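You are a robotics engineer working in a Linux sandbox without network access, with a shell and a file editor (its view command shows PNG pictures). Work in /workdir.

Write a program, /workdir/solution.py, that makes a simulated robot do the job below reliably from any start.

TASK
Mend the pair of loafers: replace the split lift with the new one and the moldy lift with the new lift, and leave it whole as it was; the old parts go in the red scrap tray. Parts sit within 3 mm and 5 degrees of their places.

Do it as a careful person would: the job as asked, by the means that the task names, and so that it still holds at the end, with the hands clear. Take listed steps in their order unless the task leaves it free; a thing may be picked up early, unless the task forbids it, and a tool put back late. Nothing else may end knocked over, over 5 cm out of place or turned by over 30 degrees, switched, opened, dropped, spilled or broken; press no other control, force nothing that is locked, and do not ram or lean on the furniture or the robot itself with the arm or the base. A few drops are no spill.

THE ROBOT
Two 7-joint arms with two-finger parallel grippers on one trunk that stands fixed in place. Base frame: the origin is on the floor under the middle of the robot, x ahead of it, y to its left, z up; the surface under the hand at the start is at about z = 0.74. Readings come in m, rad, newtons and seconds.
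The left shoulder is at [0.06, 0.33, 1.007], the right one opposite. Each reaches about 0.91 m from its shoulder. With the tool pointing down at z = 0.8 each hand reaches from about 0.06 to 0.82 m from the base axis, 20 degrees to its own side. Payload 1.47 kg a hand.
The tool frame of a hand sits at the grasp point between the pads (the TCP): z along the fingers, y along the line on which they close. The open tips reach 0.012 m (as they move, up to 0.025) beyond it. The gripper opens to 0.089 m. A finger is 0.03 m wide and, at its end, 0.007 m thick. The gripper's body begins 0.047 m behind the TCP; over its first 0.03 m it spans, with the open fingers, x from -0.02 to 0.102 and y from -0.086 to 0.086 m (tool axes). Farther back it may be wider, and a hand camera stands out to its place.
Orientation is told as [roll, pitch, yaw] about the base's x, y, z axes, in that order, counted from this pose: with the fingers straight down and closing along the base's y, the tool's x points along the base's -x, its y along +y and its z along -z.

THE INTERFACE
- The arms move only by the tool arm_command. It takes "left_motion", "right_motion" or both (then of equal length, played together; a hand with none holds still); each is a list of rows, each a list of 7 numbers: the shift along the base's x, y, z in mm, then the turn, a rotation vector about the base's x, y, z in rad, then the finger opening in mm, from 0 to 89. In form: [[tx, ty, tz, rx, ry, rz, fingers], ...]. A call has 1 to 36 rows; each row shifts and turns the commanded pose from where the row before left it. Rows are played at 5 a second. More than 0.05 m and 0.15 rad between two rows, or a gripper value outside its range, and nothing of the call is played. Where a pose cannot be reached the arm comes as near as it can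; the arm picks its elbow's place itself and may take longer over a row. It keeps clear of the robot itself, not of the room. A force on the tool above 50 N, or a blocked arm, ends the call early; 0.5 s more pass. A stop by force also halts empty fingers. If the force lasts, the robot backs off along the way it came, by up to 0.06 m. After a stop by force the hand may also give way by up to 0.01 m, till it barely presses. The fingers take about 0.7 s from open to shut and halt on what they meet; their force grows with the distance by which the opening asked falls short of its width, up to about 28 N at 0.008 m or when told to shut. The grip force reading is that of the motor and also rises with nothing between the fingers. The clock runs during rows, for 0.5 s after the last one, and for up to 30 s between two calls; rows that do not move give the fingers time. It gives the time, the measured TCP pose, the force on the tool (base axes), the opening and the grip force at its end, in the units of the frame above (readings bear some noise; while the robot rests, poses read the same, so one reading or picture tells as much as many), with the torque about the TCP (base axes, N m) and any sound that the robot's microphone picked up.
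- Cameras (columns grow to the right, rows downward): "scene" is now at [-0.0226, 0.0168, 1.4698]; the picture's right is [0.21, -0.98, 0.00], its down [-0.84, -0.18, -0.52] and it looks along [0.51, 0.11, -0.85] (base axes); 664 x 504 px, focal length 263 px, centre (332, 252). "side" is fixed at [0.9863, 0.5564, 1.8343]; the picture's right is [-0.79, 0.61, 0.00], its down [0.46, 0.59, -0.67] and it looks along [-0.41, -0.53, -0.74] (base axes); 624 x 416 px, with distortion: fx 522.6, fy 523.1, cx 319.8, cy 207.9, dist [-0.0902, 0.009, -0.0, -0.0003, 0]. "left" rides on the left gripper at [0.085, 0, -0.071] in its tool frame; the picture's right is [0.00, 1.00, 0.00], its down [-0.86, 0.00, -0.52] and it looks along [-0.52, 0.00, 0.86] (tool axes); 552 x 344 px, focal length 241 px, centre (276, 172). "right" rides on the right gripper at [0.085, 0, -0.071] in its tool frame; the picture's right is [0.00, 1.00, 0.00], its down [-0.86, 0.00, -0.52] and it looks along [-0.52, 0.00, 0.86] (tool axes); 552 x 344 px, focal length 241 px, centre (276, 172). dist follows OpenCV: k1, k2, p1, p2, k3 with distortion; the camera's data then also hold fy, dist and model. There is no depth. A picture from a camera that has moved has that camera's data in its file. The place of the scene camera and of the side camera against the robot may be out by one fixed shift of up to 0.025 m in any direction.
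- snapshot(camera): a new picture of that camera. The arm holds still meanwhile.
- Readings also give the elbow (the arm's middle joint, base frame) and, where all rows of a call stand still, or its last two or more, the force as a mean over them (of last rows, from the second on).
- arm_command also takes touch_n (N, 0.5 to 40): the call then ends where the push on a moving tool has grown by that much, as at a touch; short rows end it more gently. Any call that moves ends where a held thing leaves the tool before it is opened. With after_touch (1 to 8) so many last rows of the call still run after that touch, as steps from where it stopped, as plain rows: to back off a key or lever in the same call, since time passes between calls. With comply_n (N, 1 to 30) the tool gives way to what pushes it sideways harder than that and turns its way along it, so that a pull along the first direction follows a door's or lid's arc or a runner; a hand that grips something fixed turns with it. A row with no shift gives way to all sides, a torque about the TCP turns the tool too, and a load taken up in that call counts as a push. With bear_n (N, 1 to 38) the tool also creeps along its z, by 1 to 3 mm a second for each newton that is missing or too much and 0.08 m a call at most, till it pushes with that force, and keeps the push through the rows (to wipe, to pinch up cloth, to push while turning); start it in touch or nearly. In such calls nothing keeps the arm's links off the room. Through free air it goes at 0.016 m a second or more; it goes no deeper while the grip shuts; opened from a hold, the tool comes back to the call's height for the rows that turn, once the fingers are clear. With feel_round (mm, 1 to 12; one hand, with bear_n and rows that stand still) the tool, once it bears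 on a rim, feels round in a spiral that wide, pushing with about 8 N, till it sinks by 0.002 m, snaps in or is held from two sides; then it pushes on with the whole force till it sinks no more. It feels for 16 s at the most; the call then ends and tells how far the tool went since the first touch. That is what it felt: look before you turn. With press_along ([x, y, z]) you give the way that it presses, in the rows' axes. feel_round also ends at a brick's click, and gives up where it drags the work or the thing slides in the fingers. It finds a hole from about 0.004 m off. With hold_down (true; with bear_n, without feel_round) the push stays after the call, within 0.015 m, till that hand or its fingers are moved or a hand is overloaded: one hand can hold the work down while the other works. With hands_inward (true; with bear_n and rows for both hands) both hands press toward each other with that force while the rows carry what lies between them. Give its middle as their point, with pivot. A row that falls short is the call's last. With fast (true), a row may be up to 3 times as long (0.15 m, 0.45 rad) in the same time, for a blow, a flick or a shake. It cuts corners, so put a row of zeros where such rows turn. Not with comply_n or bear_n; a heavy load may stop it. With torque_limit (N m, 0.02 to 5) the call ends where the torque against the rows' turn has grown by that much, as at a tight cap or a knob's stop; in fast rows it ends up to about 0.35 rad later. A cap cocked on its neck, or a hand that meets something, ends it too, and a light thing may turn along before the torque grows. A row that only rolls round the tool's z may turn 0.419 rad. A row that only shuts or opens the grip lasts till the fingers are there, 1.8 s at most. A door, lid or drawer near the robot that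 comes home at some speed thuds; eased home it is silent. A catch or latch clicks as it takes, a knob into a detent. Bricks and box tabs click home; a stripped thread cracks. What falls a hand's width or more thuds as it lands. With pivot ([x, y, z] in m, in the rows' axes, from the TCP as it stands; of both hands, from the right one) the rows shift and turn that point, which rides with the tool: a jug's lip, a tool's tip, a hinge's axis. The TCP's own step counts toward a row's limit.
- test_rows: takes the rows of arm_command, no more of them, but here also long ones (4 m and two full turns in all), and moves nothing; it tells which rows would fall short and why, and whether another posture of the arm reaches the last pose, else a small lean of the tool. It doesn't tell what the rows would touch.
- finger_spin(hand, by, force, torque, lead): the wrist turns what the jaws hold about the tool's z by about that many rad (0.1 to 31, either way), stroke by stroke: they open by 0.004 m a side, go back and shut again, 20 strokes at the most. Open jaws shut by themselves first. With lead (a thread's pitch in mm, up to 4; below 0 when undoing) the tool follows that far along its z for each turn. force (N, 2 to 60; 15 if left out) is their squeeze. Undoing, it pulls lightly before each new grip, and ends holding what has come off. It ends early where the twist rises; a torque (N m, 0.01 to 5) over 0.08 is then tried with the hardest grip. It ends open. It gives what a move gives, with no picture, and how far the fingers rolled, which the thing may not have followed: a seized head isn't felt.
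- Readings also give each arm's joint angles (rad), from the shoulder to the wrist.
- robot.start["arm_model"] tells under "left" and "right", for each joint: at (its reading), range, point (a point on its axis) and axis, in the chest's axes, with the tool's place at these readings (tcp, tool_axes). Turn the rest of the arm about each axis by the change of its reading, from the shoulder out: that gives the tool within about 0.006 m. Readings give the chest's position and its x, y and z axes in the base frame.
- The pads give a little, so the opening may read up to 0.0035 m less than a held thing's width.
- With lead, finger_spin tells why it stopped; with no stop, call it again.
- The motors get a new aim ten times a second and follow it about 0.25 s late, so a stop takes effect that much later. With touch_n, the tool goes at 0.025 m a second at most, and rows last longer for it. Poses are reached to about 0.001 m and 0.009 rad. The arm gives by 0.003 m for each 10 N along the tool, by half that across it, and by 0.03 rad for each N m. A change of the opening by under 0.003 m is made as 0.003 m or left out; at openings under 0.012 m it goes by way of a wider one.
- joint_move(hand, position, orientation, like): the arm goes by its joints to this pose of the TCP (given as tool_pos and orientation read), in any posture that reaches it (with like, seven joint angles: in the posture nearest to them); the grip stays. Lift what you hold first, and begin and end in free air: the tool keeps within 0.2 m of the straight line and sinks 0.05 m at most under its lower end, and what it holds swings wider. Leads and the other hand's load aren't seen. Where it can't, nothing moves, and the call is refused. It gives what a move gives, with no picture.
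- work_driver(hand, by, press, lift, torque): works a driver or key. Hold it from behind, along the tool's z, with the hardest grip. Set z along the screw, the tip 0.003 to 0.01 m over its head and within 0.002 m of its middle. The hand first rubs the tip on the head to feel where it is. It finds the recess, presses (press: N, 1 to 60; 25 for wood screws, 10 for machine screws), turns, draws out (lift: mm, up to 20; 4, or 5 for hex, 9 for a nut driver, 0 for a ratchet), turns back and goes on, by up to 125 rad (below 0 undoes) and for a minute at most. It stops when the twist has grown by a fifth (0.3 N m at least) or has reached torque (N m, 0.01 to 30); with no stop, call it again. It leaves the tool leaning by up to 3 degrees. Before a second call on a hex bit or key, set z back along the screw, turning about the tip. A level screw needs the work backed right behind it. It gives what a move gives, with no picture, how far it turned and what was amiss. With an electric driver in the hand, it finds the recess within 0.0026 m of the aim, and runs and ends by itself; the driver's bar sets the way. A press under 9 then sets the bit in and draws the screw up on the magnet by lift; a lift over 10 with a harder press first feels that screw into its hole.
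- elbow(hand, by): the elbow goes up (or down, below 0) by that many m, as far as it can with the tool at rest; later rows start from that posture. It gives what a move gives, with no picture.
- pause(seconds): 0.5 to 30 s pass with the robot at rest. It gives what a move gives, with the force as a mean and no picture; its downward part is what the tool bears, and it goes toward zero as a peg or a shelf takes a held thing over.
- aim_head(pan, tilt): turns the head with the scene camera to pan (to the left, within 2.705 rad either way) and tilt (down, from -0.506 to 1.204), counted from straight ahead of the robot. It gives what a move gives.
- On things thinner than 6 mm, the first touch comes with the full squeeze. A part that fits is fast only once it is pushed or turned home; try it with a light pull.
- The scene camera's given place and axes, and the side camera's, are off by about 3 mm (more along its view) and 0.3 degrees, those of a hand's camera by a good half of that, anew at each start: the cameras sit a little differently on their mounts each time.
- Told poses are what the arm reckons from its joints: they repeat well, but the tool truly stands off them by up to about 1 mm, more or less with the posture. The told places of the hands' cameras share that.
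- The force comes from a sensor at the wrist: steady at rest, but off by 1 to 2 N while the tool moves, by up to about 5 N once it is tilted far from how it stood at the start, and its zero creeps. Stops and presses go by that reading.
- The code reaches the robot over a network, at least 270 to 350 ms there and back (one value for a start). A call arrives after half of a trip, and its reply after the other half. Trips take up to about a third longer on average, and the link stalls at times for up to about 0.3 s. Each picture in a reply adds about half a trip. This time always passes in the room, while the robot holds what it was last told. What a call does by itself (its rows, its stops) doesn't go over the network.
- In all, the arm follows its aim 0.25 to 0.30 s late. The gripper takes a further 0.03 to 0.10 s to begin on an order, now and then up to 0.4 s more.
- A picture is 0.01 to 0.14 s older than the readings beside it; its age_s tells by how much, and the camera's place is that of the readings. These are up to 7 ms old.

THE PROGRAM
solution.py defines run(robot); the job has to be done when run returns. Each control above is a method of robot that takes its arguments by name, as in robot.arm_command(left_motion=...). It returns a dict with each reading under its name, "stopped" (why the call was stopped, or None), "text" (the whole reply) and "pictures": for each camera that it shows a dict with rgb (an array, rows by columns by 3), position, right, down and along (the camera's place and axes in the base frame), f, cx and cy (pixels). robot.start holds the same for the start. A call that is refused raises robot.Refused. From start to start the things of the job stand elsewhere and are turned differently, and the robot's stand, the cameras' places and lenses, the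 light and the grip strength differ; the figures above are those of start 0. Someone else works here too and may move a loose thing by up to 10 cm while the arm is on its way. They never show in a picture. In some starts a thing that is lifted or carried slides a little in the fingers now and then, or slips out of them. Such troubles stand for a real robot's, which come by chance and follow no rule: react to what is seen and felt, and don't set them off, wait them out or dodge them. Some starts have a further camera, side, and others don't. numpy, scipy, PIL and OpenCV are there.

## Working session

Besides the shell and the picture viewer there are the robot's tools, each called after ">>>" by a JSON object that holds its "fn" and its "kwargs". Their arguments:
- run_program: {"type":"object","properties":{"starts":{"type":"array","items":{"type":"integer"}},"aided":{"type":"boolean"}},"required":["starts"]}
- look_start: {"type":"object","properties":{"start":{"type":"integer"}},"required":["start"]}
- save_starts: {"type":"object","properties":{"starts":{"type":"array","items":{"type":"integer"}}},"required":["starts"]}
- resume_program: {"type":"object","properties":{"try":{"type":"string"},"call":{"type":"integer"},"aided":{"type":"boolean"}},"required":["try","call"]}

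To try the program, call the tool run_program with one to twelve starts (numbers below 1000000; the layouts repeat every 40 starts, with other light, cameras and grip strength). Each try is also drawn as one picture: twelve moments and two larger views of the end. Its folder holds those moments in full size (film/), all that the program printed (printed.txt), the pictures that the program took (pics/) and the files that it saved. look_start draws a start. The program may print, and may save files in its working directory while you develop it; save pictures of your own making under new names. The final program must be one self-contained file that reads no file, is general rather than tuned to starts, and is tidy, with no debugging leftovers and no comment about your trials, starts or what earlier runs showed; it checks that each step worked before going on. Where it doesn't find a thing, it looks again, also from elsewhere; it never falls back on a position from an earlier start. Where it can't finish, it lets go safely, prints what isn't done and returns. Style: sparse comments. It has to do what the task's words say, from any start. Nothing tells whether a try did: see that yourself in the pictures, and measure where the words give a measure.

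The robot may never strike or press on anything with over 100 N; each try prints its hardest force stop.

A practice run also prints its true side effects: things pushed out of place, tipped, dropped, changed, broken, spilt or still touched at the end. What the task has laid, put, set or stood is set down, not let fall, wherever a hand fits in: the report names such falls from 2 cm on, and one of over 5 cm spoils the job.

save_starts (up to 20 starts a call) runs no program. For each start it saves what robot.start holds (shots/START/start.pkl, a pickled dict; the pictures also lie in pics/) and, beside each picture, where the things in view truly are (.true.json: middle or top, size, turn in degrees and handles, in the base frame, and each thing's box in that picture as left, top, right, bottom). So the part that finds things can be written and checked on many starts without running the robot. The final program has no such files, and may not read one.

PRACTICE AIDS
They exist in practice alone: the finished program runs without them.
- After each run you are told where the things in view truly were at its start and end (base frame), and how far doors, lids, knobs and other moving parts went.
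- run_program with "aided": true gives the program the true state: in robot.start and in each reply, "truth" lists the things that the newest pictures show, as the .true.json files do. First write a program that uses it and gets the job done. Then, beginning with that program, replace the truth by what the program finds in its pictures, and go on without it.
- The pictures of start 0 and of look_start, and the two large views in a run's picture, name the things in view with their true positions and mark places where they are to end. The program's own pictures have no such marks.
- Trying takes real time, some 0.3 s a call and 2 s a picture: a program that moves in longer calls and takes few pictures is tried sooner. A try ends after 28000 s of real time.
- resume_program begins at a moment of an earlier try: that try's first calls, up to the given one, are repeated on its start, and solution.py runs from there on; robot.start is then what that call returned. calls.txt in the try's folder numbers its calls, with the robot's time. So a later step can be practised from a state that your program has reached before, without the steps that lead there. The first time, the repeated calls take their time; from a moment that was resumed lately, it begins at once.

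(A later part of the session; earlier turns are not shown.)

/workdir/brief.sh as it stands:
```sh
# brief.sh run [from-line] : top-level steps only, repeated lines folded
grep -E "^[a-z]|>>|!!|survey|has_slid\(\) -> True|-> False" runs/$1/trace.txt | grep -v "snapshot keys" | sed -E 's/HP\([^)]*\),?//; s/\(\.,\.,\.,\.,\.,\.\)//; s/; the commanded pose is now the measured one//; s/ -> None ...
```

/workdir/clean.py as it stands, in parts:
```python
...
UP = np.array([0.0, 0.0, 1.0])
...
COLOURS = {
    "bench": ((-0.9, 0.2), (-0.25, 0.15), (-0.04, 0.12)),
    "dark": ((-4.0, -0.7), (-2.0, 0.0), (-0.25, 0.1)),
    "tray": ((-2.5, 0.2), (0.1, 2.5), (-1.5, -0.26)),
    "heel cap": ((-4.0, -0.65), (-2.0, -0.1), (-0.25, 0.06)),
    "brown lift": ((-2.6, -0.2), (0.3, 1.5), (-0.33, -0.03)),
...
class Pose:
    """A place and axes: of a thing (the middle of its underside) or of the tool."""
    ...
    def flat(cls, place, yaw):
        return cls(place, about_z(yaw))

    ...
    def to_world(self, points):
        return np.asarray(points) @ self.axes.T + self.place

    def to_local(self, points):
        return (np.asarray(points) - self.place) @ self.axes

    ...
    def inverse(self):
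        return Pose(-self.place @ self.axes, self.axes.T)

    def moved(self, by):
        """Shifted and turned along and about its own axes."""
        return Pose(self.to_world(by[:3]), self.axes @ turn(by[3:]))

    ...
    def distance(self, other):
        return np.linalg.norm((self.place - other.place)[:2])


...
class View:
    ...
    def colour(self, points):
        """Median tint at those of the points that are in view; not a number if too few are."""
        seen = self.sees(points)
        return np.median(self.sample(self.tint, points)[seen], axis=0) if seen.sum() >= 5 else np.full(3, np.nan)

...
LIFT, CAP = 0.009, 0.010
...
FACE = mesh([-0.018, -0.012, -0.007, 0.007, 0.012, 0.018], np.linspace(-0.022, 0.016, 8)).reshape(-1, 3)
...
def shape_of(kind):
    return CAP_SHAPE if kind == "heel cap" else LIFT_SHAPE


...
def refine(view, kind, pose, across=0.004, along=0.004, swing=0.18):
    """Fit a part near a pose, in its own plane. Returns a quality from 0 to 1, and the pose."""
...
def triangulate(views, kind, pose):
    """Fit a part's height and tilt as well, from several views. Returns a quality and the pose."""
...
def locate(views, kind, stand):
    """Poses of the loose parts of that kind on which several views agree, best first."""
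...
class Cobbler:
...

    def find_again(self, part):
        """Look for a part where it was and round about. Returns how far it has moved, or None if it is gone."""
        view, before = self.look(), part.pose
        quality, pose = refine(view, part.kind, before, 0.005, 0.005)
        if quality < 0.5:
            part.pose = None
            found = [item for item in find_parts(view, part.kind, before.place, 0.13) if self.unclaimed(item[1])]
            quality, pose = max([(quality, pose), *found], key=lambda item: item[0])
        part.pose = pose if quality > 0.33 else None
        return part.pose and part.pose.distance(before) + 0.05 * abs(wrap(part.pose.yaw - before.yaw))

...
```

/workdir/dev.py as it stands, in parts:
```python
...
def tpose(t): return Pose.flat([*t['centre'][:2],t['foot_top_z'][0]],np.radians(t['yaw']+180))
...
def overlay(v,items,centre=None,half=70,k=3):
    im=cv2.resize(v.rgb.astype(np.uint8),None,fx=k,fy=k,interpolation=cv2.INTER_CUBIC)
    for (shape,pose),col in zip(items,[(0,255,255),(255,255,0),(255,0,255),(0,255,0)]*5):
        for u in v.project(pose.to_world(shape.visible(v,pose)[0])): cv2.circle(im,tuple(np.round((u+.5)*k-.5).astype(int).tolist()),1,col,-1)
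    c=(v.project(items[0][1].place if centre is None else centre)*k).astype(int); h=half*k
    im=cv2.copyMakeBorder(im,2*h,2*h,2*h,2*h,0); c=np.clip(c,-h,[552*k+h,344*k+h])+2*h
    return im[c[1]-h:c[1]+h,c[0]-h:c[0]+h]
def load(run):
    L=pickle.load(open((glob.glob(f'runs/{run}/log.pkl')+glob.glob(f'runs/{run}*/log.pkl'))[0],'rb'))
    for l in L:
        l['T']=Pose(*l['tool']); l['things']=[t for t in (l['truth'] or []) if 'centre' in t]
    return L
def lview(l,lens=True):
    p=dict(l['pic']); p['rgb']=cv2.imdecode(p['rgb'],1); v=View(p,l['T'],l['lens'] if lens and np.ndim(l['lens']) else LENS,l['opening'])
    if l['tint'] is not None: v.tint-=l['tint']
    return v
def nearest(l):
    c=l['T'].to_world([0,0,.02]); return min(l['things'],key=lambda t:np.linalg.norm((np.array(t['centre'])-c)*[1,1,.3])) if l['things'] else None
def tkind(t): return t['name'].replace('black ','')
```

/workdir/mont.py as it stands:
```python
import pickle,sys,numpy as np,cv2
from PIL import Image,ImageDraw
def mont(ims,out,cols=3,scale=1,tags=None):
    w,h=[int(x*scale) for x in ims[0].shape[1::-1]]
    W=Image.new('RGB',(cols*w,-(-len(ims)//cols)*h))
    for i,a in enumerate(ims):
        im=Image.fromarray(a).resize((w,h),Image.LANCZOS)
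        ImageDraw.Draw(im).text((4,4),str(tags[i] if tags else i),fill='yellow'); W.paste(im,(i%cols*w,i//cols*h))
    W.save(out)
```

```bash
cd /workdir && for s in 10 8 26; do echo "== $s"; W=130 sh brief.sh 018_start$s | grep -v "jump" | tail -n +12 | awk '{k=$1 $2 $3 $4} k!=p {print} {p=k}' | tail -22 | cut -c1-140; done
```

```text
== 10
 has_slid() -> False  [t1871 pic248]
put_on !! Trouble the heel cap does not go onto the pins [t1876 pic248]
park()  [t1898 pic249]
pick_up((heel cap@P(0.2944,-0.0528,0.7400;58.8)),)  [t1915 pic252]
 has_slid() -> False  [t1925 pic253]
 has_slid() -> False  [t1930 pic254]
 has_slid() -> False  [t1935 pic255]
 has_slid() -> False  [t1940 pic256]
 has_slid() -> False  [t1945 pic257]
 has_slid() -> False  [t1950 pic258]
 has_slid() -> False  [t1955 pic259]
 has_slid() -> False  [t1960 pic260]
 has_slid() -> False  [t1965 pic261]
 has_slid() -> False  [t1970 pic262]
 has_slid() -> False  [t1975 pic263]
put_on !! Trouble the heel cap does not go onto the pins [t1980 pic263]
park()  [t2002 pic264]
pick_up((heel cap@P(0.2972,-0.0477,0.7400;61.1)),)  [t2019 pic267]
 has_slid() -> False  [t2029 pic268]
 has_slid() -> True  [t2034 pic269]
put_on()  [t2034 pic269]
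park()  [t2051 pic270]
== 8
 has_slid() -> True  [t969 pic128]
put_on()  [t969 pic128]
   >> 975.3 thud stopped in row 3 (left hand): the held thing left the tool P(0.5852,0.0948,0.8705;-89.3) 0.0395 [-0.4  0.3  0.2] 
park !! Trouble a part slipped out of the left hand [t975 pic128]
 sits_on(heel cap,.) -> False  [t982 pic129]
 survey() ->  (new lift@P(0.7429,0.0270,0.7400;124.6),heel cap@P(0.5429,0.1692,0.7400;-113.1))tray@P(0.4398,0.1071,0.7400;14.3) [t
recover()  [t1011 pic136]
pick_up((heel cap@P(0.5437,0.1698,0.7400;-113.7)),)  [t1038 pic139]
park()  [t1052 pic140]
pick_up((heel cap@P(0.5761,0.1104,0.7400;-102.5)),)  [t1070 pic143]
 has_slid() -> False  [t1077 pic144]
 has_slid() -> False  [t1083 pic145]
 has_slid() -> False  [t1088 pic146]
 has_slid() -> False  [t1093 pic147]
 has_slid() -> True  [t1099 pic148]
put_on()  [t1099 pic148]
park()  [t1117 pic149]
pick_up((heel cap@P(0.5913,0.0956,0.7400;1.4)),)  [t1134 pic152]
 has_slid() -> False  [t1141 pic153]
 has_slid() -> True  [t1146 pic154]
put_on()  [t1146 pic154]
park()  [t1164 pic155]
== 26
pick_up((heel cap@P(0.3817,-0.0342,0.7400;17.0)),)  [t1181 pic150]
 has_slid() -> False  [t1186 pic151]
 has_slid() -> True  [t1191 pic152]
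put_on()  [t1191 pic152]
park()  [t1209 pic153]
pick_up((heel cap@P(0.3818,-0.0346,0.7400;17.6)),)  [t1227 pic156]
 has_slid() -> False  [t1232 pic157]
 has_slid() -> True  [t1237 pic158]
put_on()  [t1237 pic158]
park()  [t1254 pic159]
pick_up((heel cap@P(0.3822,-0.0342,0.7400;18.0)),)  [t1272 pic162]
 has_slid() -> False  [t1277 pic163]
 has_slid() -> True  [t1282 pic164]
put_on()  [t1282 pic164]
park()  [t1300 pic165]
pick_up((heel cap@P(0.3874,-0.0311,0.7400;12.8)),)  [t1318 pic168]
 has_slid() -> False  [t1323 pic169]
 has_slid() -> True  [t1329 pic170]
put_on()  [t1329 pic170]
park()  [t1346 pic171]
pick_up((heel cap@P(0.3820,-0.0340,0.7400;16.6)),)  [t1364 pic174]
park()  [t1377 pic175]
```

```bash
cd /workdir && cat > t.py <<'E'
from dev import *
ims=[]
for run,idx in (('018_start10',[250,251,252,266]),('018_start8',[137,138,150,151]),('018_start26',[154,155,156,160]),('017_start3',None)):
    L=load(run)
    if idx is None:
        idx=[i for i,l in enumerate(L) if l['tag'] in('find_again','close') and nearest(l) and 'cap' in nearest(l)['name']][-4:]
    for i in idx:
        l=L[i]; v=lview(l); t=nearest(l)
        im=overlay(v,[],centre=np.array(t['centre']),half=55,k=3).astype(np.float32)
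        im=np.clip(255*(im/110)**0.8,0,255).astype(np.uint8)
        cv2.putText(im,f"{run[-3:]} {i} {l['tag']}",(4,14),0,.5,(255,255,0),1); ims.append(im)
    print(t)
from PIL import Image
Image.fromarray(np.vstack([np.hstack(ims[k:k+4]) for k in range(0,16,4)])).save('v/a.png')
E
python t.py
```

```text
{'name': 'black heel cap', 'centre': [0.296, -0.046, 0.745], 'size': [0.052, 0.056, 0.01], 'yaw': 60.0, 'tilt': 180, 'foot_top_z': [0.74, 0.75]}
{'name': 'black heel cap', 'centre': [0.591, 0.098, 0.745], 'size': [0.052, 0.056, 0.01], 'yaw': 0.0, 'tilt': 180, 'foot_top_z': [0.74, 0.75]}
{'name': 'black heel cap', 'centre': [0.382, -0.035, 0.745], 'size': [0.052, 0.056, 0.01], 'yaw': 16.0, 'tilt': 180, 'foot_top_z': [0.74, 0.75]}
{'name': 'black heel cap', 'centre': [0.387, 0.042, 0.745], 'size': [0.052, 0.056, 0.01], 'yaw': 180.0, 'tilt': 0, 'foot_top_z': [0.74, 0.75]}
```

View /workdir/v/a.png

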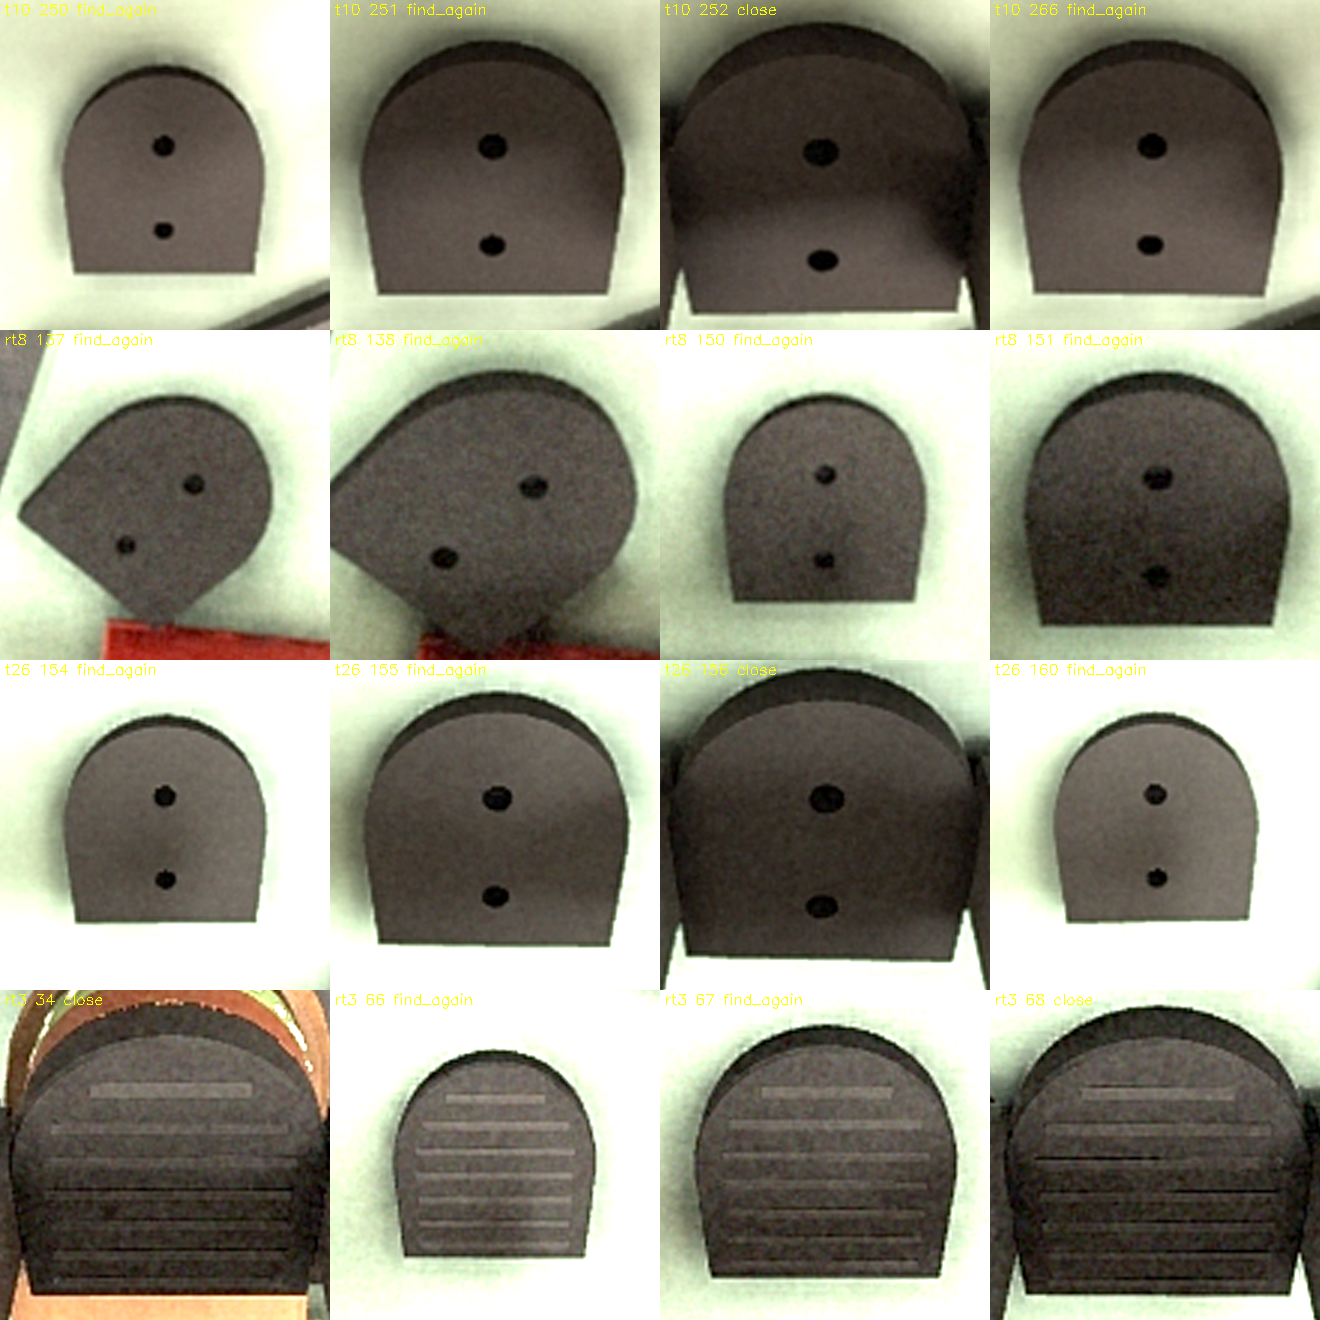

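```bash
cd /workdir && sed -n 44,62p runs/018_start6/trace.txt | cut -c1-330; cat > t.py <<'E'
from dev import *
L=load('018_start6')
idx=[i for i,l in enumerate(L) if l['tag'] in('view_from','<listcomp>','survey') and 22<i<32]
print(idx)
V=[lview(L[i]) for i in idx]
print([ (t['name'],t['centre']) for i in idx for t in L[i]['things'] if 'cap' in t['name']][:6])
p=Pose.flat([0.6392,-0.0217,.74],0.002)
print([round(refine(v,'heel cap',p,.01,.01)[0],2) for v in V]); q,pp=triangulate(V,'heel cap',p); print(q,pp.place)
p=Pose.flat([0.5416,-0.2360,.74],np.radians(-91.6))
print([round(refine(v,'heel cap',p,.01,.01)[0],2) for v in V]); q,pp=triangulate(V,'heel cap',p); print(q,pp.place)
st=Pose(*L[idx[0]]['stand'])
for p in locate(V,'heel cap',st): print(p.place.round(3),st.to_local(p.place).round(3),round(triangulate(V,'heel cap',p)[0],2),p.axes[2,2].round(2))
E
python t.py
```

```text
 set_down(P(0.3232,0.0694,0.7440;0.0),0.0050) -> True  [t227 pic30]
 lies_in_tray(P(0.3232,0.0694,0.7440;0.0)) -> True (np.float32(0.0), np.float32(1.0)) [t229 pic31]
scrap() -> None  [t229 pic31]
 plan_grip((new lift@P(0.4818,0.0618,0.7400;27.1),new lift@P(0.6391,0.0727,0.7400;-35.0)),HP(0.5279,-0.0881,0.8380;0.1)) -> (new lift@P(0.4818,0.0618,0.7400;27.1),left,G(-90,0.00))  [t229 pic31]
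  refine(new lift,P(0.4818,0.0618,0.7400;27.1),0.0050,0.0050) -> (0.8986,P(0.4813,0.0629,0.7400;27.3))  [t233 pic32]
 find_again(new lift@P(0.4813,0.0629,0.7400;27.3)) -> 0.0013  [t233 pic32]
 lower(0.7947,5) -> -0.0005 [-0.1  0.4  0.5] [t238 pic32]
  refine(new lift,P(0.4813,0.0629,0.7400;27.3),0.0050,0.0050) -> (0.0000,P(0.4810,0.0611,0.7400;17.5))  [t238 pic33]
 find_again(new lift@P(0.5359,0.1071,0.7400;28.5)) -> 0.0714  [t238 pic33]
pick_up !! Trouble the new lift is not where it was [t238 pic33]
 plan_grip((new lift@P(0.5359,0.1071,0.7400;28.5),new lift@P(0.6391,0.0727,0.7400;-35.0)),HP(0.5279,-0.0881,0.8380;0.1)) -> (new lift@P(0.5359,0.1071,0.7400;28.5),left,G(-90,0.00))  [t238 pic33]
  refine(new lift,P(0.5359,0.1071,0.7400;28.5),0.0050,0.0050) -> (0.8991,P(0.5363,0.1069,0.7400;28.4))  [t244 pic34]
 find_again(new lift@P(0.5363,0.1069,0.7400;28.4)) -> 0.0006  [t244 pic34]
 lower(0.7947,5) -> -0.0006 [-0.5  0.1 -0.2] [t249 pic34]
  refine(new lift,P(0.5363,0.1069,0.7400;28.4),0.0050,0.0050) -> (0.8563,P(0.5364,0.1073,0.7400;28.6))  [t249 pic35]
 find_again(new lift@P(0.5364,0.1073,0.7400;28.6)) -> 0.0007  [t249 pic35]
 lower(0.7647,5) -> -0.0001 [-0.3  0.1 -0.1] [t253 pic35]
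  refine(new lift,P(0.5364,0.1074,0.7400;28.6),0.0000,0.0060,0.0600) -> (0.7577,P(0.5364,0.1072,0.7400;28.1))  [t255 pic36]
 close(new lift@P(0.5364,0.1073,0.7400;28.6),G(-90,0.00)) -> True  [t255 pic36]
[24, 25, 26, 27, 28, 29, 30]
[('black heel cap', [0.639, -0.023, 0.745]), ('black heel cap', [0.392, -0.088, 0.861]), ('black heel cap', [0.639, -0.023, 0.745]), ('black heel cap', [0.392, -0.088, 0.861]), ('black heel cap', [0.639, -0.023, 0.745]), ('black heel cap', [0.392, -0.088, 0.861])]
[np.float64(0.0), np.float64(0.0), np.float64(0.12), np.float64(0.38), np.float64(0.99), np.float64(0.12), np.float64(0.07)]
0.0 [ 0.6392 -0.0217  0.74  ]
[np.float64(0.37), np.float64(0.21), np.float64(0.18), np.float64(0.0), np.float64(0.0), np.float64(0.5), np.float64(0.22)]
0.41910605464918377 [ 0.54163725 -0.23596996  0.73808852]
[ 0.542 -0.236  0.738] [ 0.082 -0.146 -0.002] 0.42 1.0
```

```bash
cd /workdir && W=150 sh brief.sh 018_start23 | grep -v "jump" | sed -n '6,60p' | awk '{k=$1 $2 $3 $4 $5 $6} k!=p {print} {p=k}' | cut -c1-130; grep -n "plan_grip((split" runs/018_start23/trace.txt | cut -c1-170
```

```text
 sits_on(heel cap,.) -> False  [t73 pic10]
 survey() ->  (new lift@P(0.5390,0.0894,0.7400;-74.2),new lift@P(0.6898,0.1664,0.7400;114.6),heel cap@P(0.7311,0.0845,0.7400;153.6
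recover()  [t103 pic17]
take_off()  [t124 pic19]
park()  [t140 pic20]
take_off()  [t155 pic22]
scrap !! Trouble a part slipped out of the left hand [t162 pic22]
 sits_on(split lift,.) -> False  [t170 pic23]
 survey() ->  (new lift@P(0.5390,0.0894,0.7400;-74.2),new lift@P(0.6898,0.1664,0.7400;114.6),heel cap@P(0.7311,0.0845,0.7400;153.6
recover()  [t197 pic30]
pick_up !! Trouble something is in the way of the split lift [t223 pic32]
pick_up((new lift@P(0.5390,0.0894,0.7400;-74.2),new lift@P(0.6945,0.1674,0.7400;114.2)),)  [t282 pic39]
park()  [t294 pic40]
pick_up((new lift@P(0.5390,0.0894,0.7400;-74.2),new lift@P(0.6534,0.1843,0.7400;120.3)),)  [t316 pic43]
 has_slid() -> False  [t321 pic44]
put_on()  [t329 pic45]
pick_up((brown lift@P(0.5709,0.1696,0.7400;58.8)),)  [t352 pic48]
   >> 357.8 thud None P(0.6445,0.0375,0.9196;137.7) 0.0596 [ 0.1  0.4 -0.1] 
put_on !! Trouble a part slipped out of the left hand [t360 pic48]
 sits_on(brown lift,.) -> False  [t364 pic49]
 survey() ->  (new lift@P(0.5390,0.0894,0.7400;-74.2),heel cap@P(0.7311,0.0845,0.7400;153.6),split lift@P(0.4432,-0.0984,0.7440;61
recover()  [t392 pic56]
pick_up((brown lift@P(0.5881,0.2349,0.7400;-179.7)),)  [t421 pic59]
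 has_slid() -> False  [t428 pic60]
put_on()  [t435 pic61]
pick_up((heel cap@P(0.7325,0.0804,0.7400;153.7)),)  [t458 pic64]
park()  [t471 pic65]
pick_up((heel cap@P(0.6894,0.1308,0.7400;-179.9)),)  [t488 pic68]
 has_slid() -> False  [t495 pic69]
put_on()  [t502 pic70]
   >> 514.4 snap None P(0.6467,0.0288,0.8892;134.6) 0.0 [-3.8  1.9 19.1] 
press()  [t516 pic70]
   >> 535.9 pop None P(0.5451,-0.0628,0.8819;-45.5) 0.052 [ 2.3  2.  -1. ] 
take_off()  [t539 pic73]
park()  [t556 pic74]
take_off()  [t570 pic76]
park()  [t588 pic77]
take_off()  [t604 pic79]
scrap()  [t625 pic81]
pick_up((new lift@P(0.5425,0.0879,0.7400;-75.1)),)  [t651 pic84]
park()  [t665 pic85]
pick_up((new lift@P(0.3677,0.0264,0.7400;-59.9)),)  [t684 pic88]
 has_slid() -> False  [t690 pic89]
 has_slid() -> False  [t695 pic90]
 has_slid() -> False  [t700 pic91]
 has_slid() -> False  [t705 pic92]
 has_slid() -> False  [t710 pic93]
 has_slid() -> False  [t715 pic94]
 has_slid() -> False  [t720 pic95]
 has_slid() -> False  [t725 pic96]
 has_slid() -> False  [t730 pic97]
 has_slid() -> False  [t735 pic98]
 has_slid() -> False  [t740 pic99]
41: plan_grip((split lift@P(0.4435,-0.0986,0.7440;61.1)),HP(0.6457,0.0302,0.8380;44.7)) -> (split lift@P(0.4435,-0.0986,0.7440;61.1),left,G(-0,-0.20))  [t197 pic30]
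49: plan_grip((split lift@P(0.4456,-0.0996,0.7440;60.5)),HP(0.6457,0.0302,0.8380;44.7)) -> (split lift@P(0.4456,-0.0996,0.7440;60.5),left,G(90,0.00))  [t223 pic32]
57: plan_grip((split lift@P(0.4410,-0.0985,0.7440;61.3)),HP(0.6457,0.0302,0.8380;44.7)) -> (split lift@P(0.4410,-0.0985,0.7440;61.3),left,G(-180,0.00))  [t240 pic34]
```

```bash
cd /workdir && grep -E "lower|refine" runs/018_start23/trace.txt | sed -n '22,34p' | cut -c1-150; grep -A14 "pic88\]" runs/018_start23/trace.txt | cut -c1-150 | head -22; cat > t.py <<'E'
from dev import *
from PIL import Image
ims=[]
for run,idx in (('018_start23',[31,33,36,88,89,90]),('018_start24',None)):
    L=load(run)
    if idx is None: idx=[i for i,l in enumerate(L) if l['tag']=='find_again' and nearest(l) and 'mold' in nearest(l)['name']][::3][:2]
    for i in idx:
        l=L[i]; v=lview(l); t=nearest(l)
        im=overlay(v,[],centre=np.array(t['centre']),half=110,k=2)[::1,::1]
        im=cv2.resize(im,(330,330),interpolation=cv2.INTER_AREA)
        cv2.putText(im,f"{run[-3:]} {i} {l['tag']}",(4,14),0,.5,(255,255,0),1); ims.append(im)
        print(i,t['name'],t['centre'],t['yaw'],t.get('tilt'), l['held'] and (l['T']@Pose(*l['held'][1]).inverse()).place.round(4))
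Image.fromarray(np.vstack([np.hstack(ims[k:k+4]) for k in range(0,8,4)])).save('v/a.png')
E
python t.py
```

```text
 lower(0.7640,5) -> 0.0173 [0.  0.7 0.9] [t255 pic36]
  refine(new lift,P(0.6898,0.1664,0.7400;114.6),0.0050,0.0050) -> (0.5025,P(0.6945,0.1674,0.7400;113.9))  [t269 pic37]
 lower(0.7947,5) -> -0.0002 [0.2 0.2 0. ] [t274 pic37]
  refine(new lift,P(0.6945,0.1674,0.7400;113.9),0.0050,0.0050) -> (0.6423,P(0.6945,0.1674,0.7400;114.2))  [t274 pic38]
 lower(0.7647,5) -> 0.0003 [-0.3  0.3  0.1] [t278 pic38]
  refine(new lift,P(0.6945,0.1675,0.7400;114.2),0.0000,0.0060,0.0600) -> (0.5838,P(0.6943,0.1675,0.7400;114.0))  [t280 pic39]
  lower(0.7627,3.5000) -> 0.0019 [-0.2  0.4  2.8] [t291 pic40]
  refine(new lift,P(0.6577,0.1862,0.7400;119.7),0.0050,0.0050) -> (0.6353,P(0.6536,0.1841,0.7400;119.5))  [t304 pic41]
 lower(0.7947,5) -> 0.0000 [-0.1  0.7  0.1] [t308 pic41]
  refine(new lift,P(0.6536,0.1841,0.7400;119.5),0.0050,0.0050) -> (0.6392,P(0.6534,0.1843,0.7400;120.3))  [t308 pic42]
 lower(0.7647,5) -> -0.0005 [ 0.2  0.5 -0.1] [t312 pic42]
  refine(new lift,P(0.6534,0.1843,0.7400;120.3),0.0000,0.0060,0.0600) -> (0.6090,P(0.6537,0.1845,0.7400;119.6))  [t314 pic43]
  refine(new lift,P(0.6457,0.0305,0.8796;44.8),0.0000,0.0120,0.0600) -> (0.4117,P(0.6458,0.0305,0.8796;44.8))  [t321 pic44]
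  refine(new lift,P(0.3679,0.0261,0.7400;-59.9),0.0000,0.0060,0.0600) -> (0.7093,P(0.3676,0.0259,0.7400;-60.1))  [t682 pic88]
 close(new lift@P(0.3677,0.0264,0.7400;-59.9),G(-90,0.00)) -> True  [t682 pic88]
pick_up((new lift@P(0.3677,0.0264,0.7400;-59.9)),HP(0.5459,-0.0632,0.8380;44.7)) -> None  [t684 pic88]
  refine(new lift,P(0.5460,-0.0635,0.8798;44.6),0.0000,0.0120,0.0600) -> (0.7154,P(0.5459,-0.0634,0.8798;44.8))  [t690 pic89]
 has_slid() -> False  [t690 pic89]
 lower(0.8596,10,0.0040) -> 0.0264 [-0.4  0.5 -0.3] [t694 pic89]
  refine(new lift,P(0.5454,-0.0630,0.8698;44.6),0.0000,0.0120,0.0600) -> (0.6662,P(0.5454,-0.0630,0.8698;44.5))  [t695 pic90]
 has_slid() -> False  [t695 pic90]
 lower(0.8596,10,0.0040) -> 0.0264 [-0.3  0.6 -0.8] [t699 pic90]
  refine(new lift,P(0.5444,-0.0624,0.8701;44.6),0.0000,0.0120,0.0600) -> (0.6597,P(0.5444,-0.0623,0.8701;44.4))  [t700 pic91]
 has_slid() -> False  [t700 pic91]
 lower(0.8596,10,0.0040) -> 0.0263 [-0.2  0.8 -0.2] [t704 pic91]
  refine(new lift,P(0.5461,-0.0645,0.8691;44.6),0.0000,0.0120,0.0600) -> (0.6819,P(0.5460,-0.0645,0.8691;44.5))  [t705 pic92]
 has_slid() -> False  [t705 pic92]
 lower(0.8596,10,0.0040) -> 0.0263 [-0.2  0.9 -0.9] [t709 pic92]
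  refine(new lift,P(0.5466,-0.0622,0.8697;44.6),0.0000,0.0120,0.0600) -> (0.6571,P(0.5466,-0.0622,0.8697;45.2))  [t710 pic93]
 has_slid() -> False  [t710 pic93]
31 split lift [0.445, -0.101, 0.748] 61.0 180 None
33 split lift [0.444, -0.1, 0.748] 61.0 180 None
36 split lift [0.444, -0.101, 0.748] 61.0 180 None
88 new lift [0.369, 0.027, 0.745] 120.0 0 None
89 new lift [0.545, -0.062, 0.884] -135.0 1 [ 0.546  -0.0635  0.8798]
90 new lift [0.545, -0.061, 0.875] -135.0 0 [ 0.5454 -0.063   0.8698]
103 moldy lift [0.378, 0.126, 0.748] 90.0 180 None
106 moldy lift [0.379, 0.126, 0.748] 90.0 180 None
```

View /workdir/v/a.png

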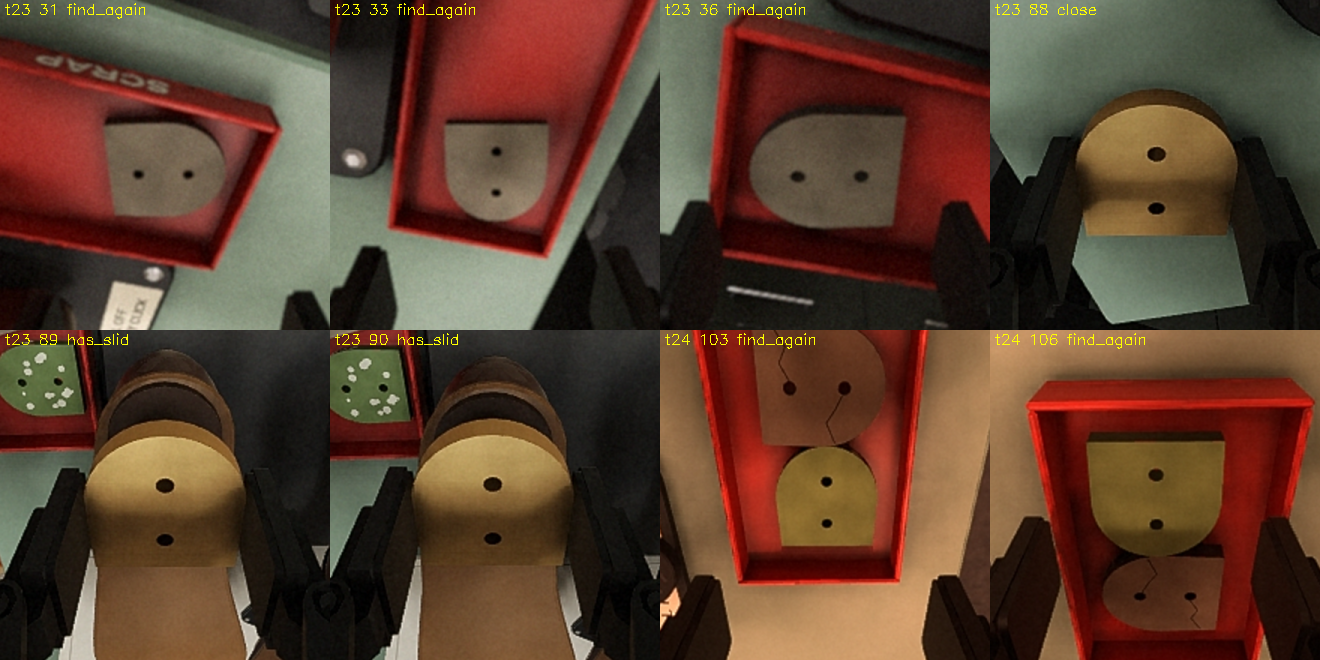

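```bash
cd /workdir && ls runs/018_start23 | head; head -3 runs/018_start23/calls.txt | cut -c1-300; grep -n -E " (69[0-9]|68[5-9])\.[0-9]" runs/018_start23/calls.txt | cut -c1-260 | head; grep -E "calibrate" runs/018_start23/trace.txt | cut -c1-200
```

```text
calls.txt
film
film.png
log.pkl
pics
printed.txt
solution.py
trace.txt
1 3.8 s joint_move
2 7.6 s joint_move
3 9.3 s joint_move
395:395 685.8 s arm_command
396:396 689.2 s joint_move
397:397 690.5 s arm_command
398:398 690.8 s snapshot
399:399 692.2 s arm_command
400:400 694.1 s arm_command
401:401 695.3 s arm_command
402:402 695.6 s snapshot
403:403 697.0 s arm_command
404:404 699.0 s arm_command
  calibrate(.,heel cap,P(0.6459,0.0296,0.8560;44.7)) -> None [ 0.   -0.06  0.4 ] [t59 pic9]
  calibrate(.,brown lift,P(0.6460,0.0296,0.8470;44.7)) -> None [ 0.   -0.18 -0.16] [t121 pic19]
  calibrate(.,heel cap,P(0.5447,-0.0623,0.8560;44.7)) -> None [-0.    0.49  2.12] [t537 pic73]
  calibrate(.,brown lift,P(0.5425,-0.0603,0.8470;44.7)) -> None [-0.    0.42  1.  ] [t568 pic76]
```

```bash
cd /workdir && grep -E "t5[2-9][0-9] |t60[0-9] " runs/018_start23/trace.txt | grep -E "refine|close|lower|take_off" | cut -c1-150; cat > t.py <<'E'
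from dev import *
L=load('018_start23')
for i in (2,8,9,18,19,21,22,45,71,72,73,75,76,78,79,89,100):
    l=L[i]; print(i,l['tag'],l['arm'],l['T'].place.round(4),round(np.degrees(l['T'].yaw),1),[(t['name'][:6],t['centre'],t['yaw']) for t in l['things'] if t['centre'][2]>.83 and np.linalg.norm(np.array(t['centre'][:2])-[.545,-.062])<.02][:2])
E
python t.py
```

```text
 refine(heel cap,P(0.5493,-0.0656,0.8560;44.7),0.0080,0.0080,0.0000) -> (0.3245,P(0.5436,-0.0634,0.8560;46.4))  [t530 pic72]
 lower(0.8807,6) -> 0.0004 [ 0.2  0.2 -0.8] [t534 pic72]
  refine(heel cap,P(0.5447,-0.0623,0.8560;44.7),0.0000,0.0060,0.0600) -> (0.3073,P(0.5426,-0.0601,0.8560;44.4))  [t537 pic73]
 close(heel cap@P(0.5436,-0.0634,0.8560;44.7),G(-90,0.00)) -> True  [t537 pic73]
take_off(HP(0.5426,-0.0601,0.8380;44.7)) -> None  [t539 pic73]
  lower(0.7637,3.5000) -> 0.0020 [ 0.2  0.5 -0.4] [t552 pic74]
 lower(0.8717,6) -> -0.0009 [-0.5  0.5 -0.5] [t566 pic75]
  refine(brown lift,P(0.5425,-0.0603,0.8470;44.7),0.0000,0.0060,0.0600) -> (0.3043,P(0.5457,-0.0636,0.8470;45.0))  [t568 pic76]
 close(brown lift@P(0.5426,-0.0601,0.8470;44.7),G(-90,0.00)) -> True  [t568 pic76]
take_off(HP(0.5457,-0.0636,0.8380;44.7)) -> None  [t570 pic76]
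  lower(0.7625,3.5000) -> 0.0020 [-0.1  1.   1.2] [t584 pic77]
 lower(0.8627,6) -> -0.0001 [-0.2  0.3 -0.7] [t598 pic78]
  refine(moldy lift,P(0.5463,-0.0630,0.8380;44.7),0.0000,0.0060,0.0600) -> (0.2282,P(0.5461,-0.0628,0.8380;44.9))  [t600 pic79]
 close(moldy lift@P(0.5457,-0.0636,0.8380;44.7),G(-90,0.00)) -> True  [t600 pic79]
take_off(HP(0.5459,-0.0632,0.8380;44.7)) -> None  [t604 pic79]
2 view_from left [ 0.3921 -0.0771  1.0294] 157.5 [('brown ', [0.552, -0.068, 0.851], -135.0), ('black ', [0.552, -0.068, 0.861], -135.0)]
8 take_off left [0.6468 0.0297 0.9105] 134.5 [('brown ', [0.552, -0.068, 0.851], -135.0), ('black ', [0.552, -0.068, 0.861], -135.0)]
9 close left [0.6471 0.0284 0.8805] 134.7 [('brown ', [0.552, -0.068, 0.851], -135.0), ('black ', [0.552, -0.068, 0.861], -135.0)]
18 take_off left [0.6469 0.0296 0.9017] 134.8 [('brown ', [0.552, -0.068, 0.851], -135.0), ('black ', [0.552, -0.068, 0.861], -135.0)]
19 close left [0.6467 0.0289 0.8715] 134.7 [('brown ', [0.552, -0.068, 0.851], -135.0), ('black ', [0.552, -0.068, 0.861], -135.0)]
21 take_off left [0.6466 0.0288 0.8926] 135.0 [('brown ', [0.552, -0.068, 0.851], -135.0), ('black ', [0.552, -0.068, 0.861], -135.0)]
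22 close left [0.6466 0.0296 0.8626] 134.5 [('brown ', [0.552, -0.068, 0.851], -135.0), ('black ', [0.552, -0.068, 0.861], -135.0)]
45 put_on left [0.6465 0.0296 0.8896] 135.5 [('brown ', [0.552, -0.068, 0.851], -135.0), ('black ', [0.552, -0.068, 0.861], -135.0)]
71 view_from right [0.4851 0.0357 1.0293] -157.7 [('brown ', [0.552, -0.068, 0.851], -135.0), ('black ', [0.552, -0.068, 0.861], -135.0)]
72 take_off right [ 0.5497 -0.0662  0.9108] -45.4 [('brown ', [0.552, -0.068, 0.851], -135.0), ('black ', [0.552, -0.068, 0.861], -135.0)]
73 close right [ 0.5452 -0.0628  0.8817] -45.5 [('brown ', [0.552, -0.068, 0.851], -135.0), ('black ', [0.551, -0.068, 0.861], -135.0)]
75 take_off right [ 0.5422 -0.0599  0.9014] -45.4 [('brown ', [0.552, -0.068, 0.851], -135.0), ('moldy ', [0.552, -0.068, 0.842], -135.0)]
76 close right [ 0.5435 -0.0613  0.8715] -45.4 [('brown ', [0.551, -0.068, 0.852], -135.0), ('moldy ', [0.551, -0.068, 0.842], -135.0)]
78 take_off right [ 0.5469 -0.0641  0.8929] -45.4 [('moldy ', [0.551, -0.068, 0.842], -135.0)]
79 close right [ 0.5471 -0.0638  0.8629] -45.4 [('moldy ', [0.552, -0.068, 0.843], -135.0)]
89 has_slid right [ 0.5466 -0.0643  0.9044] -45.1 [('new li', [0.545, -0.062, 0.884], -135.0)]
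100 park right [0.3713 0.0255 0.845 ] -30.1 []
```

```bash
cd /workdir && cat > t.py <<'E'
from dev import *
from PIL import Image
L=load('018_start23')
ims=[]
for i,kind,z,bel in ((72,'heel cap',.856,(.5436,-.0634)),(73,'heel cap',.856,(.5426,-.0601)),(76,'brown lift',.847,(.5457,-.0636))):
    l=L[i]; v=lview(l,False); tr=Pose.flat([.5517,-.068,z],np.radians(45)); b=Pose.flat([*bel,z],np.radians(44.7))
    print(refine(v,kind,tr,.002,.002,0)[0],refine(v,kind,tr,.002,.002,0)[1].place,l['tint'],v.colour(tr.to_world(FACE+LIFT*UP)))
    v.rgb=255*(v.rgb/255)**.55
    ims.append(overlay(v,[(shape_of(kind),tr),(shape_of(kind),b)],half=75,k=3))
Image.fromarray(np.hstack(ims)).save('v/a.png')
E
python t.py
```

```text
0.4377056033838363 [ 0.55175303 -0.06893409  0.856     ] [5.0254927  2.0322306  0.11209956] [-1.7635663  -0.5841918  -0.09606799]
0.40997055287473744 [ 0.55141852 -0.06964792  0.856     ] [5.0254927  2.0322306  0.11209956] [-2.6373396  -0.8265164  -0.10360034]
0.6625596010726502 [ 0.55222532 -0.07074253  0.847     ] [5.0254927  2.0322306  0.11209956] [-1.9775369   0.6455356  -0.11131866]
```

View /workdir/v/a.png

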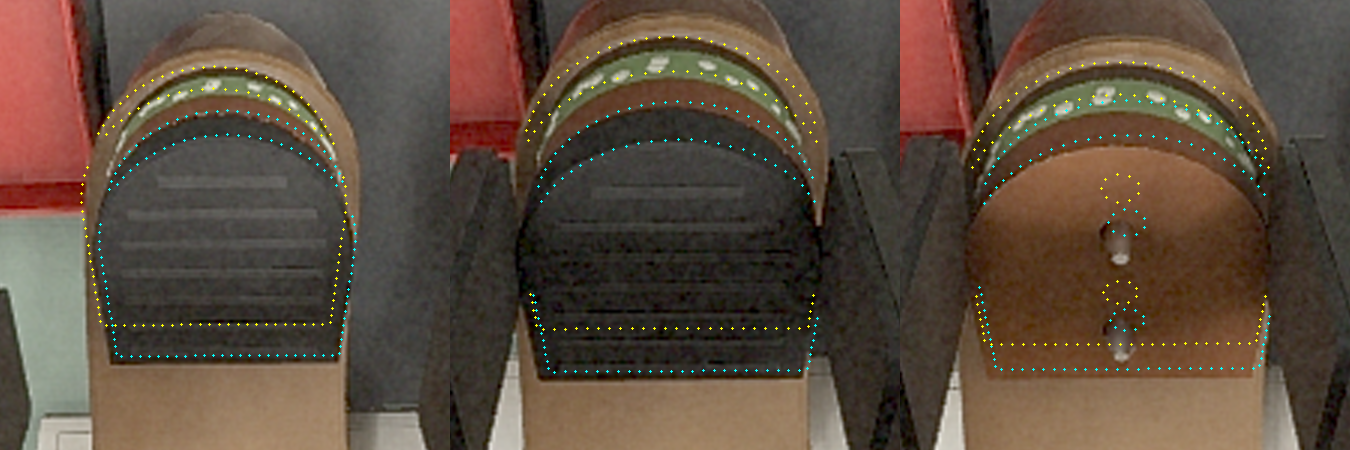

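```bash
cd /workdir && nproc && cat > mkbench.py <<'E'
from dev import *
out=[]
for d in sorted(glob.glob('runs/01[678]_start*')):
    try: L=load(d[5:])
    except Exception as e: continue
    seen={}
    for i,l in enumerate(L):
        if l['tag'] not in('take_off','close','find_again','has_slid','put_on') or l['tint'] is None: continue
        c=l['T'].to_world([0,0,.02]); th=[t for t in l['things'] if tkind(t) in COLOURS and t['size'][0]==.052 and np.linalg.norm(np.array(t['centre'][:2])-c[:2])<.03]
        if not th: continue
        t=max(th,key=lambda t:t['centre'][2])
        if t['tilt']>2: continue
        key=(l['tag'],tkind(t),t['centre'][2]>.8,l['arm']); seen[key]=seen.get(key,0)+1
        if seen[key]>2: continue
        out.append(dict(run=d[5:],i=i,tag=l['tag'],kind=tkind(t),t=t,**{k:l[k] for k in('pic','tool','opening','tint','lens','arm')}))
pickle.dump(out,open('bench.pkl','wb')); print(len(out))
E
python mkbench.py; cat > bench.py <<'E'
from dev import *
from multiprocessing import Pool
import collections
cv2.setNumThreads(1)
B=pickle.load(open('bench.pkl','rb'))
def one(k):
    b=B[k]; b['T']=Pose(*b['tool']); v=lview(b); rng=np.random.default_rng(k); tp=tpose(b['t'])
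    q0,ref=refine(v,b['kind'],tp,.003,.003,0.0); res=[]
    for n in range(3):
        if b['tag'] in('close','has_slid'): q,p=refine(v,b['kind'],ref.moved([0,rng.uniform(-.006,.006),0,0,0,rng.uniform(-.03,.03)]),0.,.012,.06)
        else: q,p=refine(v,b['kind'],ref.moved([*rng.uniform(-.006,.006,2),0,0,0,rng.uniform(-.03,.03)]),.008,.008,0.06)
        res.append((q,p.distance(ref)))
    return q0,ref.distance(tp),res
if __name__=='__main__':
    t=time.time(); R=Pool(8).map(one,range(len(B))); pickle.dump(R,open('benchres.pkl','wb'))
    G=collections.defaultdict(list)
    for b,r in zip(B,R): G[(b['kind'][:5],b['tag'],'heel' if b['t']['centre'][2]>.8 else 'bench')].append(r)
    tot=0
    for k,rs in sorted(G.items()):
        e=np.array([x[1] for r in rs for x in r[2]]); q=np.array([r[0] for r in rs]); bad=(e>.0015).sum(); tot+=bad
        if bad or len(sys.argv)>1: print(k,len(e),'bad',bad,'p95 %.2f'%(1000*np.percentile(e,95)),'q min %.2f p5 %.2f med %.2f'%(q.min(),np.percentile(q,5),np.median(q)))
    print('total',tot,'of',3*len(B),round(time.time()-t))
E
OMP_NUM_THREADS=1 python bench.py all
```

```text
2
1063
('brown', 'close', 'bench') 159 bad 0 p95 0.14 q min 0.51 p5 0.62 med 0.72
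('brown', 'close', 'heel') 183 bad 9 p95 0.16 q min 0.32 p5 0.37 med 0.65
('brown', 'find_again', 'bench') 216 bad 0 p95 0.05 q min 0.67 p5 0.69 med 0.86
('brown', 'has_slid', 'heel') 135 bad 0 p95 0.13 q min 0.56 p5 0.63 med 0.72
('brown', 'put_on', 'heel') 141 bad 3 p95 0.03 q min 0.47 p5 0.63 med 0.77
('brown', 'take_off', 'heel') 183 bad 1 p95 0.18 q min 0.45 p5 0.51 med 0.74
('heel ', 'close', 'bench') 150 bad 0 p95 0.13 q min 0.26 p5 0.36 med 0.48
('heel ', 'close', 'heel') 186 bad 1 p95 0.15 q min 0.31 p5 0.34 med 0.45
('heel ', 'find_again', 'bench') 198 bad 1 p95 0.07 q min 0.54 p5 0.63 med 0.79
('heel ', 'has_slid', 'heel') 141 bad 0 p95 0.14 q min 0.27 p5 0.33 med 0.43
('heel ', 'put_on', 'heel') 129 bad 0 p95 0.25 q min 0.42 p5 0.47 med 0.57
('heel ', 'take_off', 'heel') 186 bad 10 p95 1.53 q min 0.44 p5 0.47 med 0.59
('moldy', 'close', 'heel') 75 bad 0 p95 0.14 q min 0.44 p5 0.48 med 0.53
('moldy', 'find_again', 'bench') 3 bad 0 p95 0.02 q min 0.68 p5 0.68 med 0.68
('moldy', 'take_off', 'heel') 75 bad 3 p95 0.03 q min 0.43 p5 0.49 med 0.59
('new l', 'close', 'bench') 219 bad 2 p95 0.15 q min 0.33 p5 0.46 med 0.65
('new l', 'find_again', 'bench') 270 bad 0 p95 0.13 q min 0.47 p5 0.55 med 0.79
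('new l', 'has_slid', 'heel') 153 bad 0 p95 0.13 q min 0.44 p5 0.54 med 0.71
('new l', 'put_on', 'heel') 144 bad 3 p95 0.08 q min 0.51 p5 0.69 med 0.85
('split', 'close', 'bench') 6 bad 0 p95 0.13 q min 0.36 p5 0.36 med 0.41
('split', 'close', 'heel') 105 bad 2 p95 0.12 q min 0.34 p5 0.37 med 0.52
('split', 'find_again', 'bench') 12 bad 0 p95 0.03 q min 0.70 p5 0.70 med 0.74
('split', 'find_again', 'heel') 15 bad 0 p95 0.26 q min 0.48 p5 0.50 med 0.66
('split', 'take_off', 'heel') 105 bad 1 p95 0.03 q min 0.40 p5 0.46 med 0.58
total 36 of 3189 26
```

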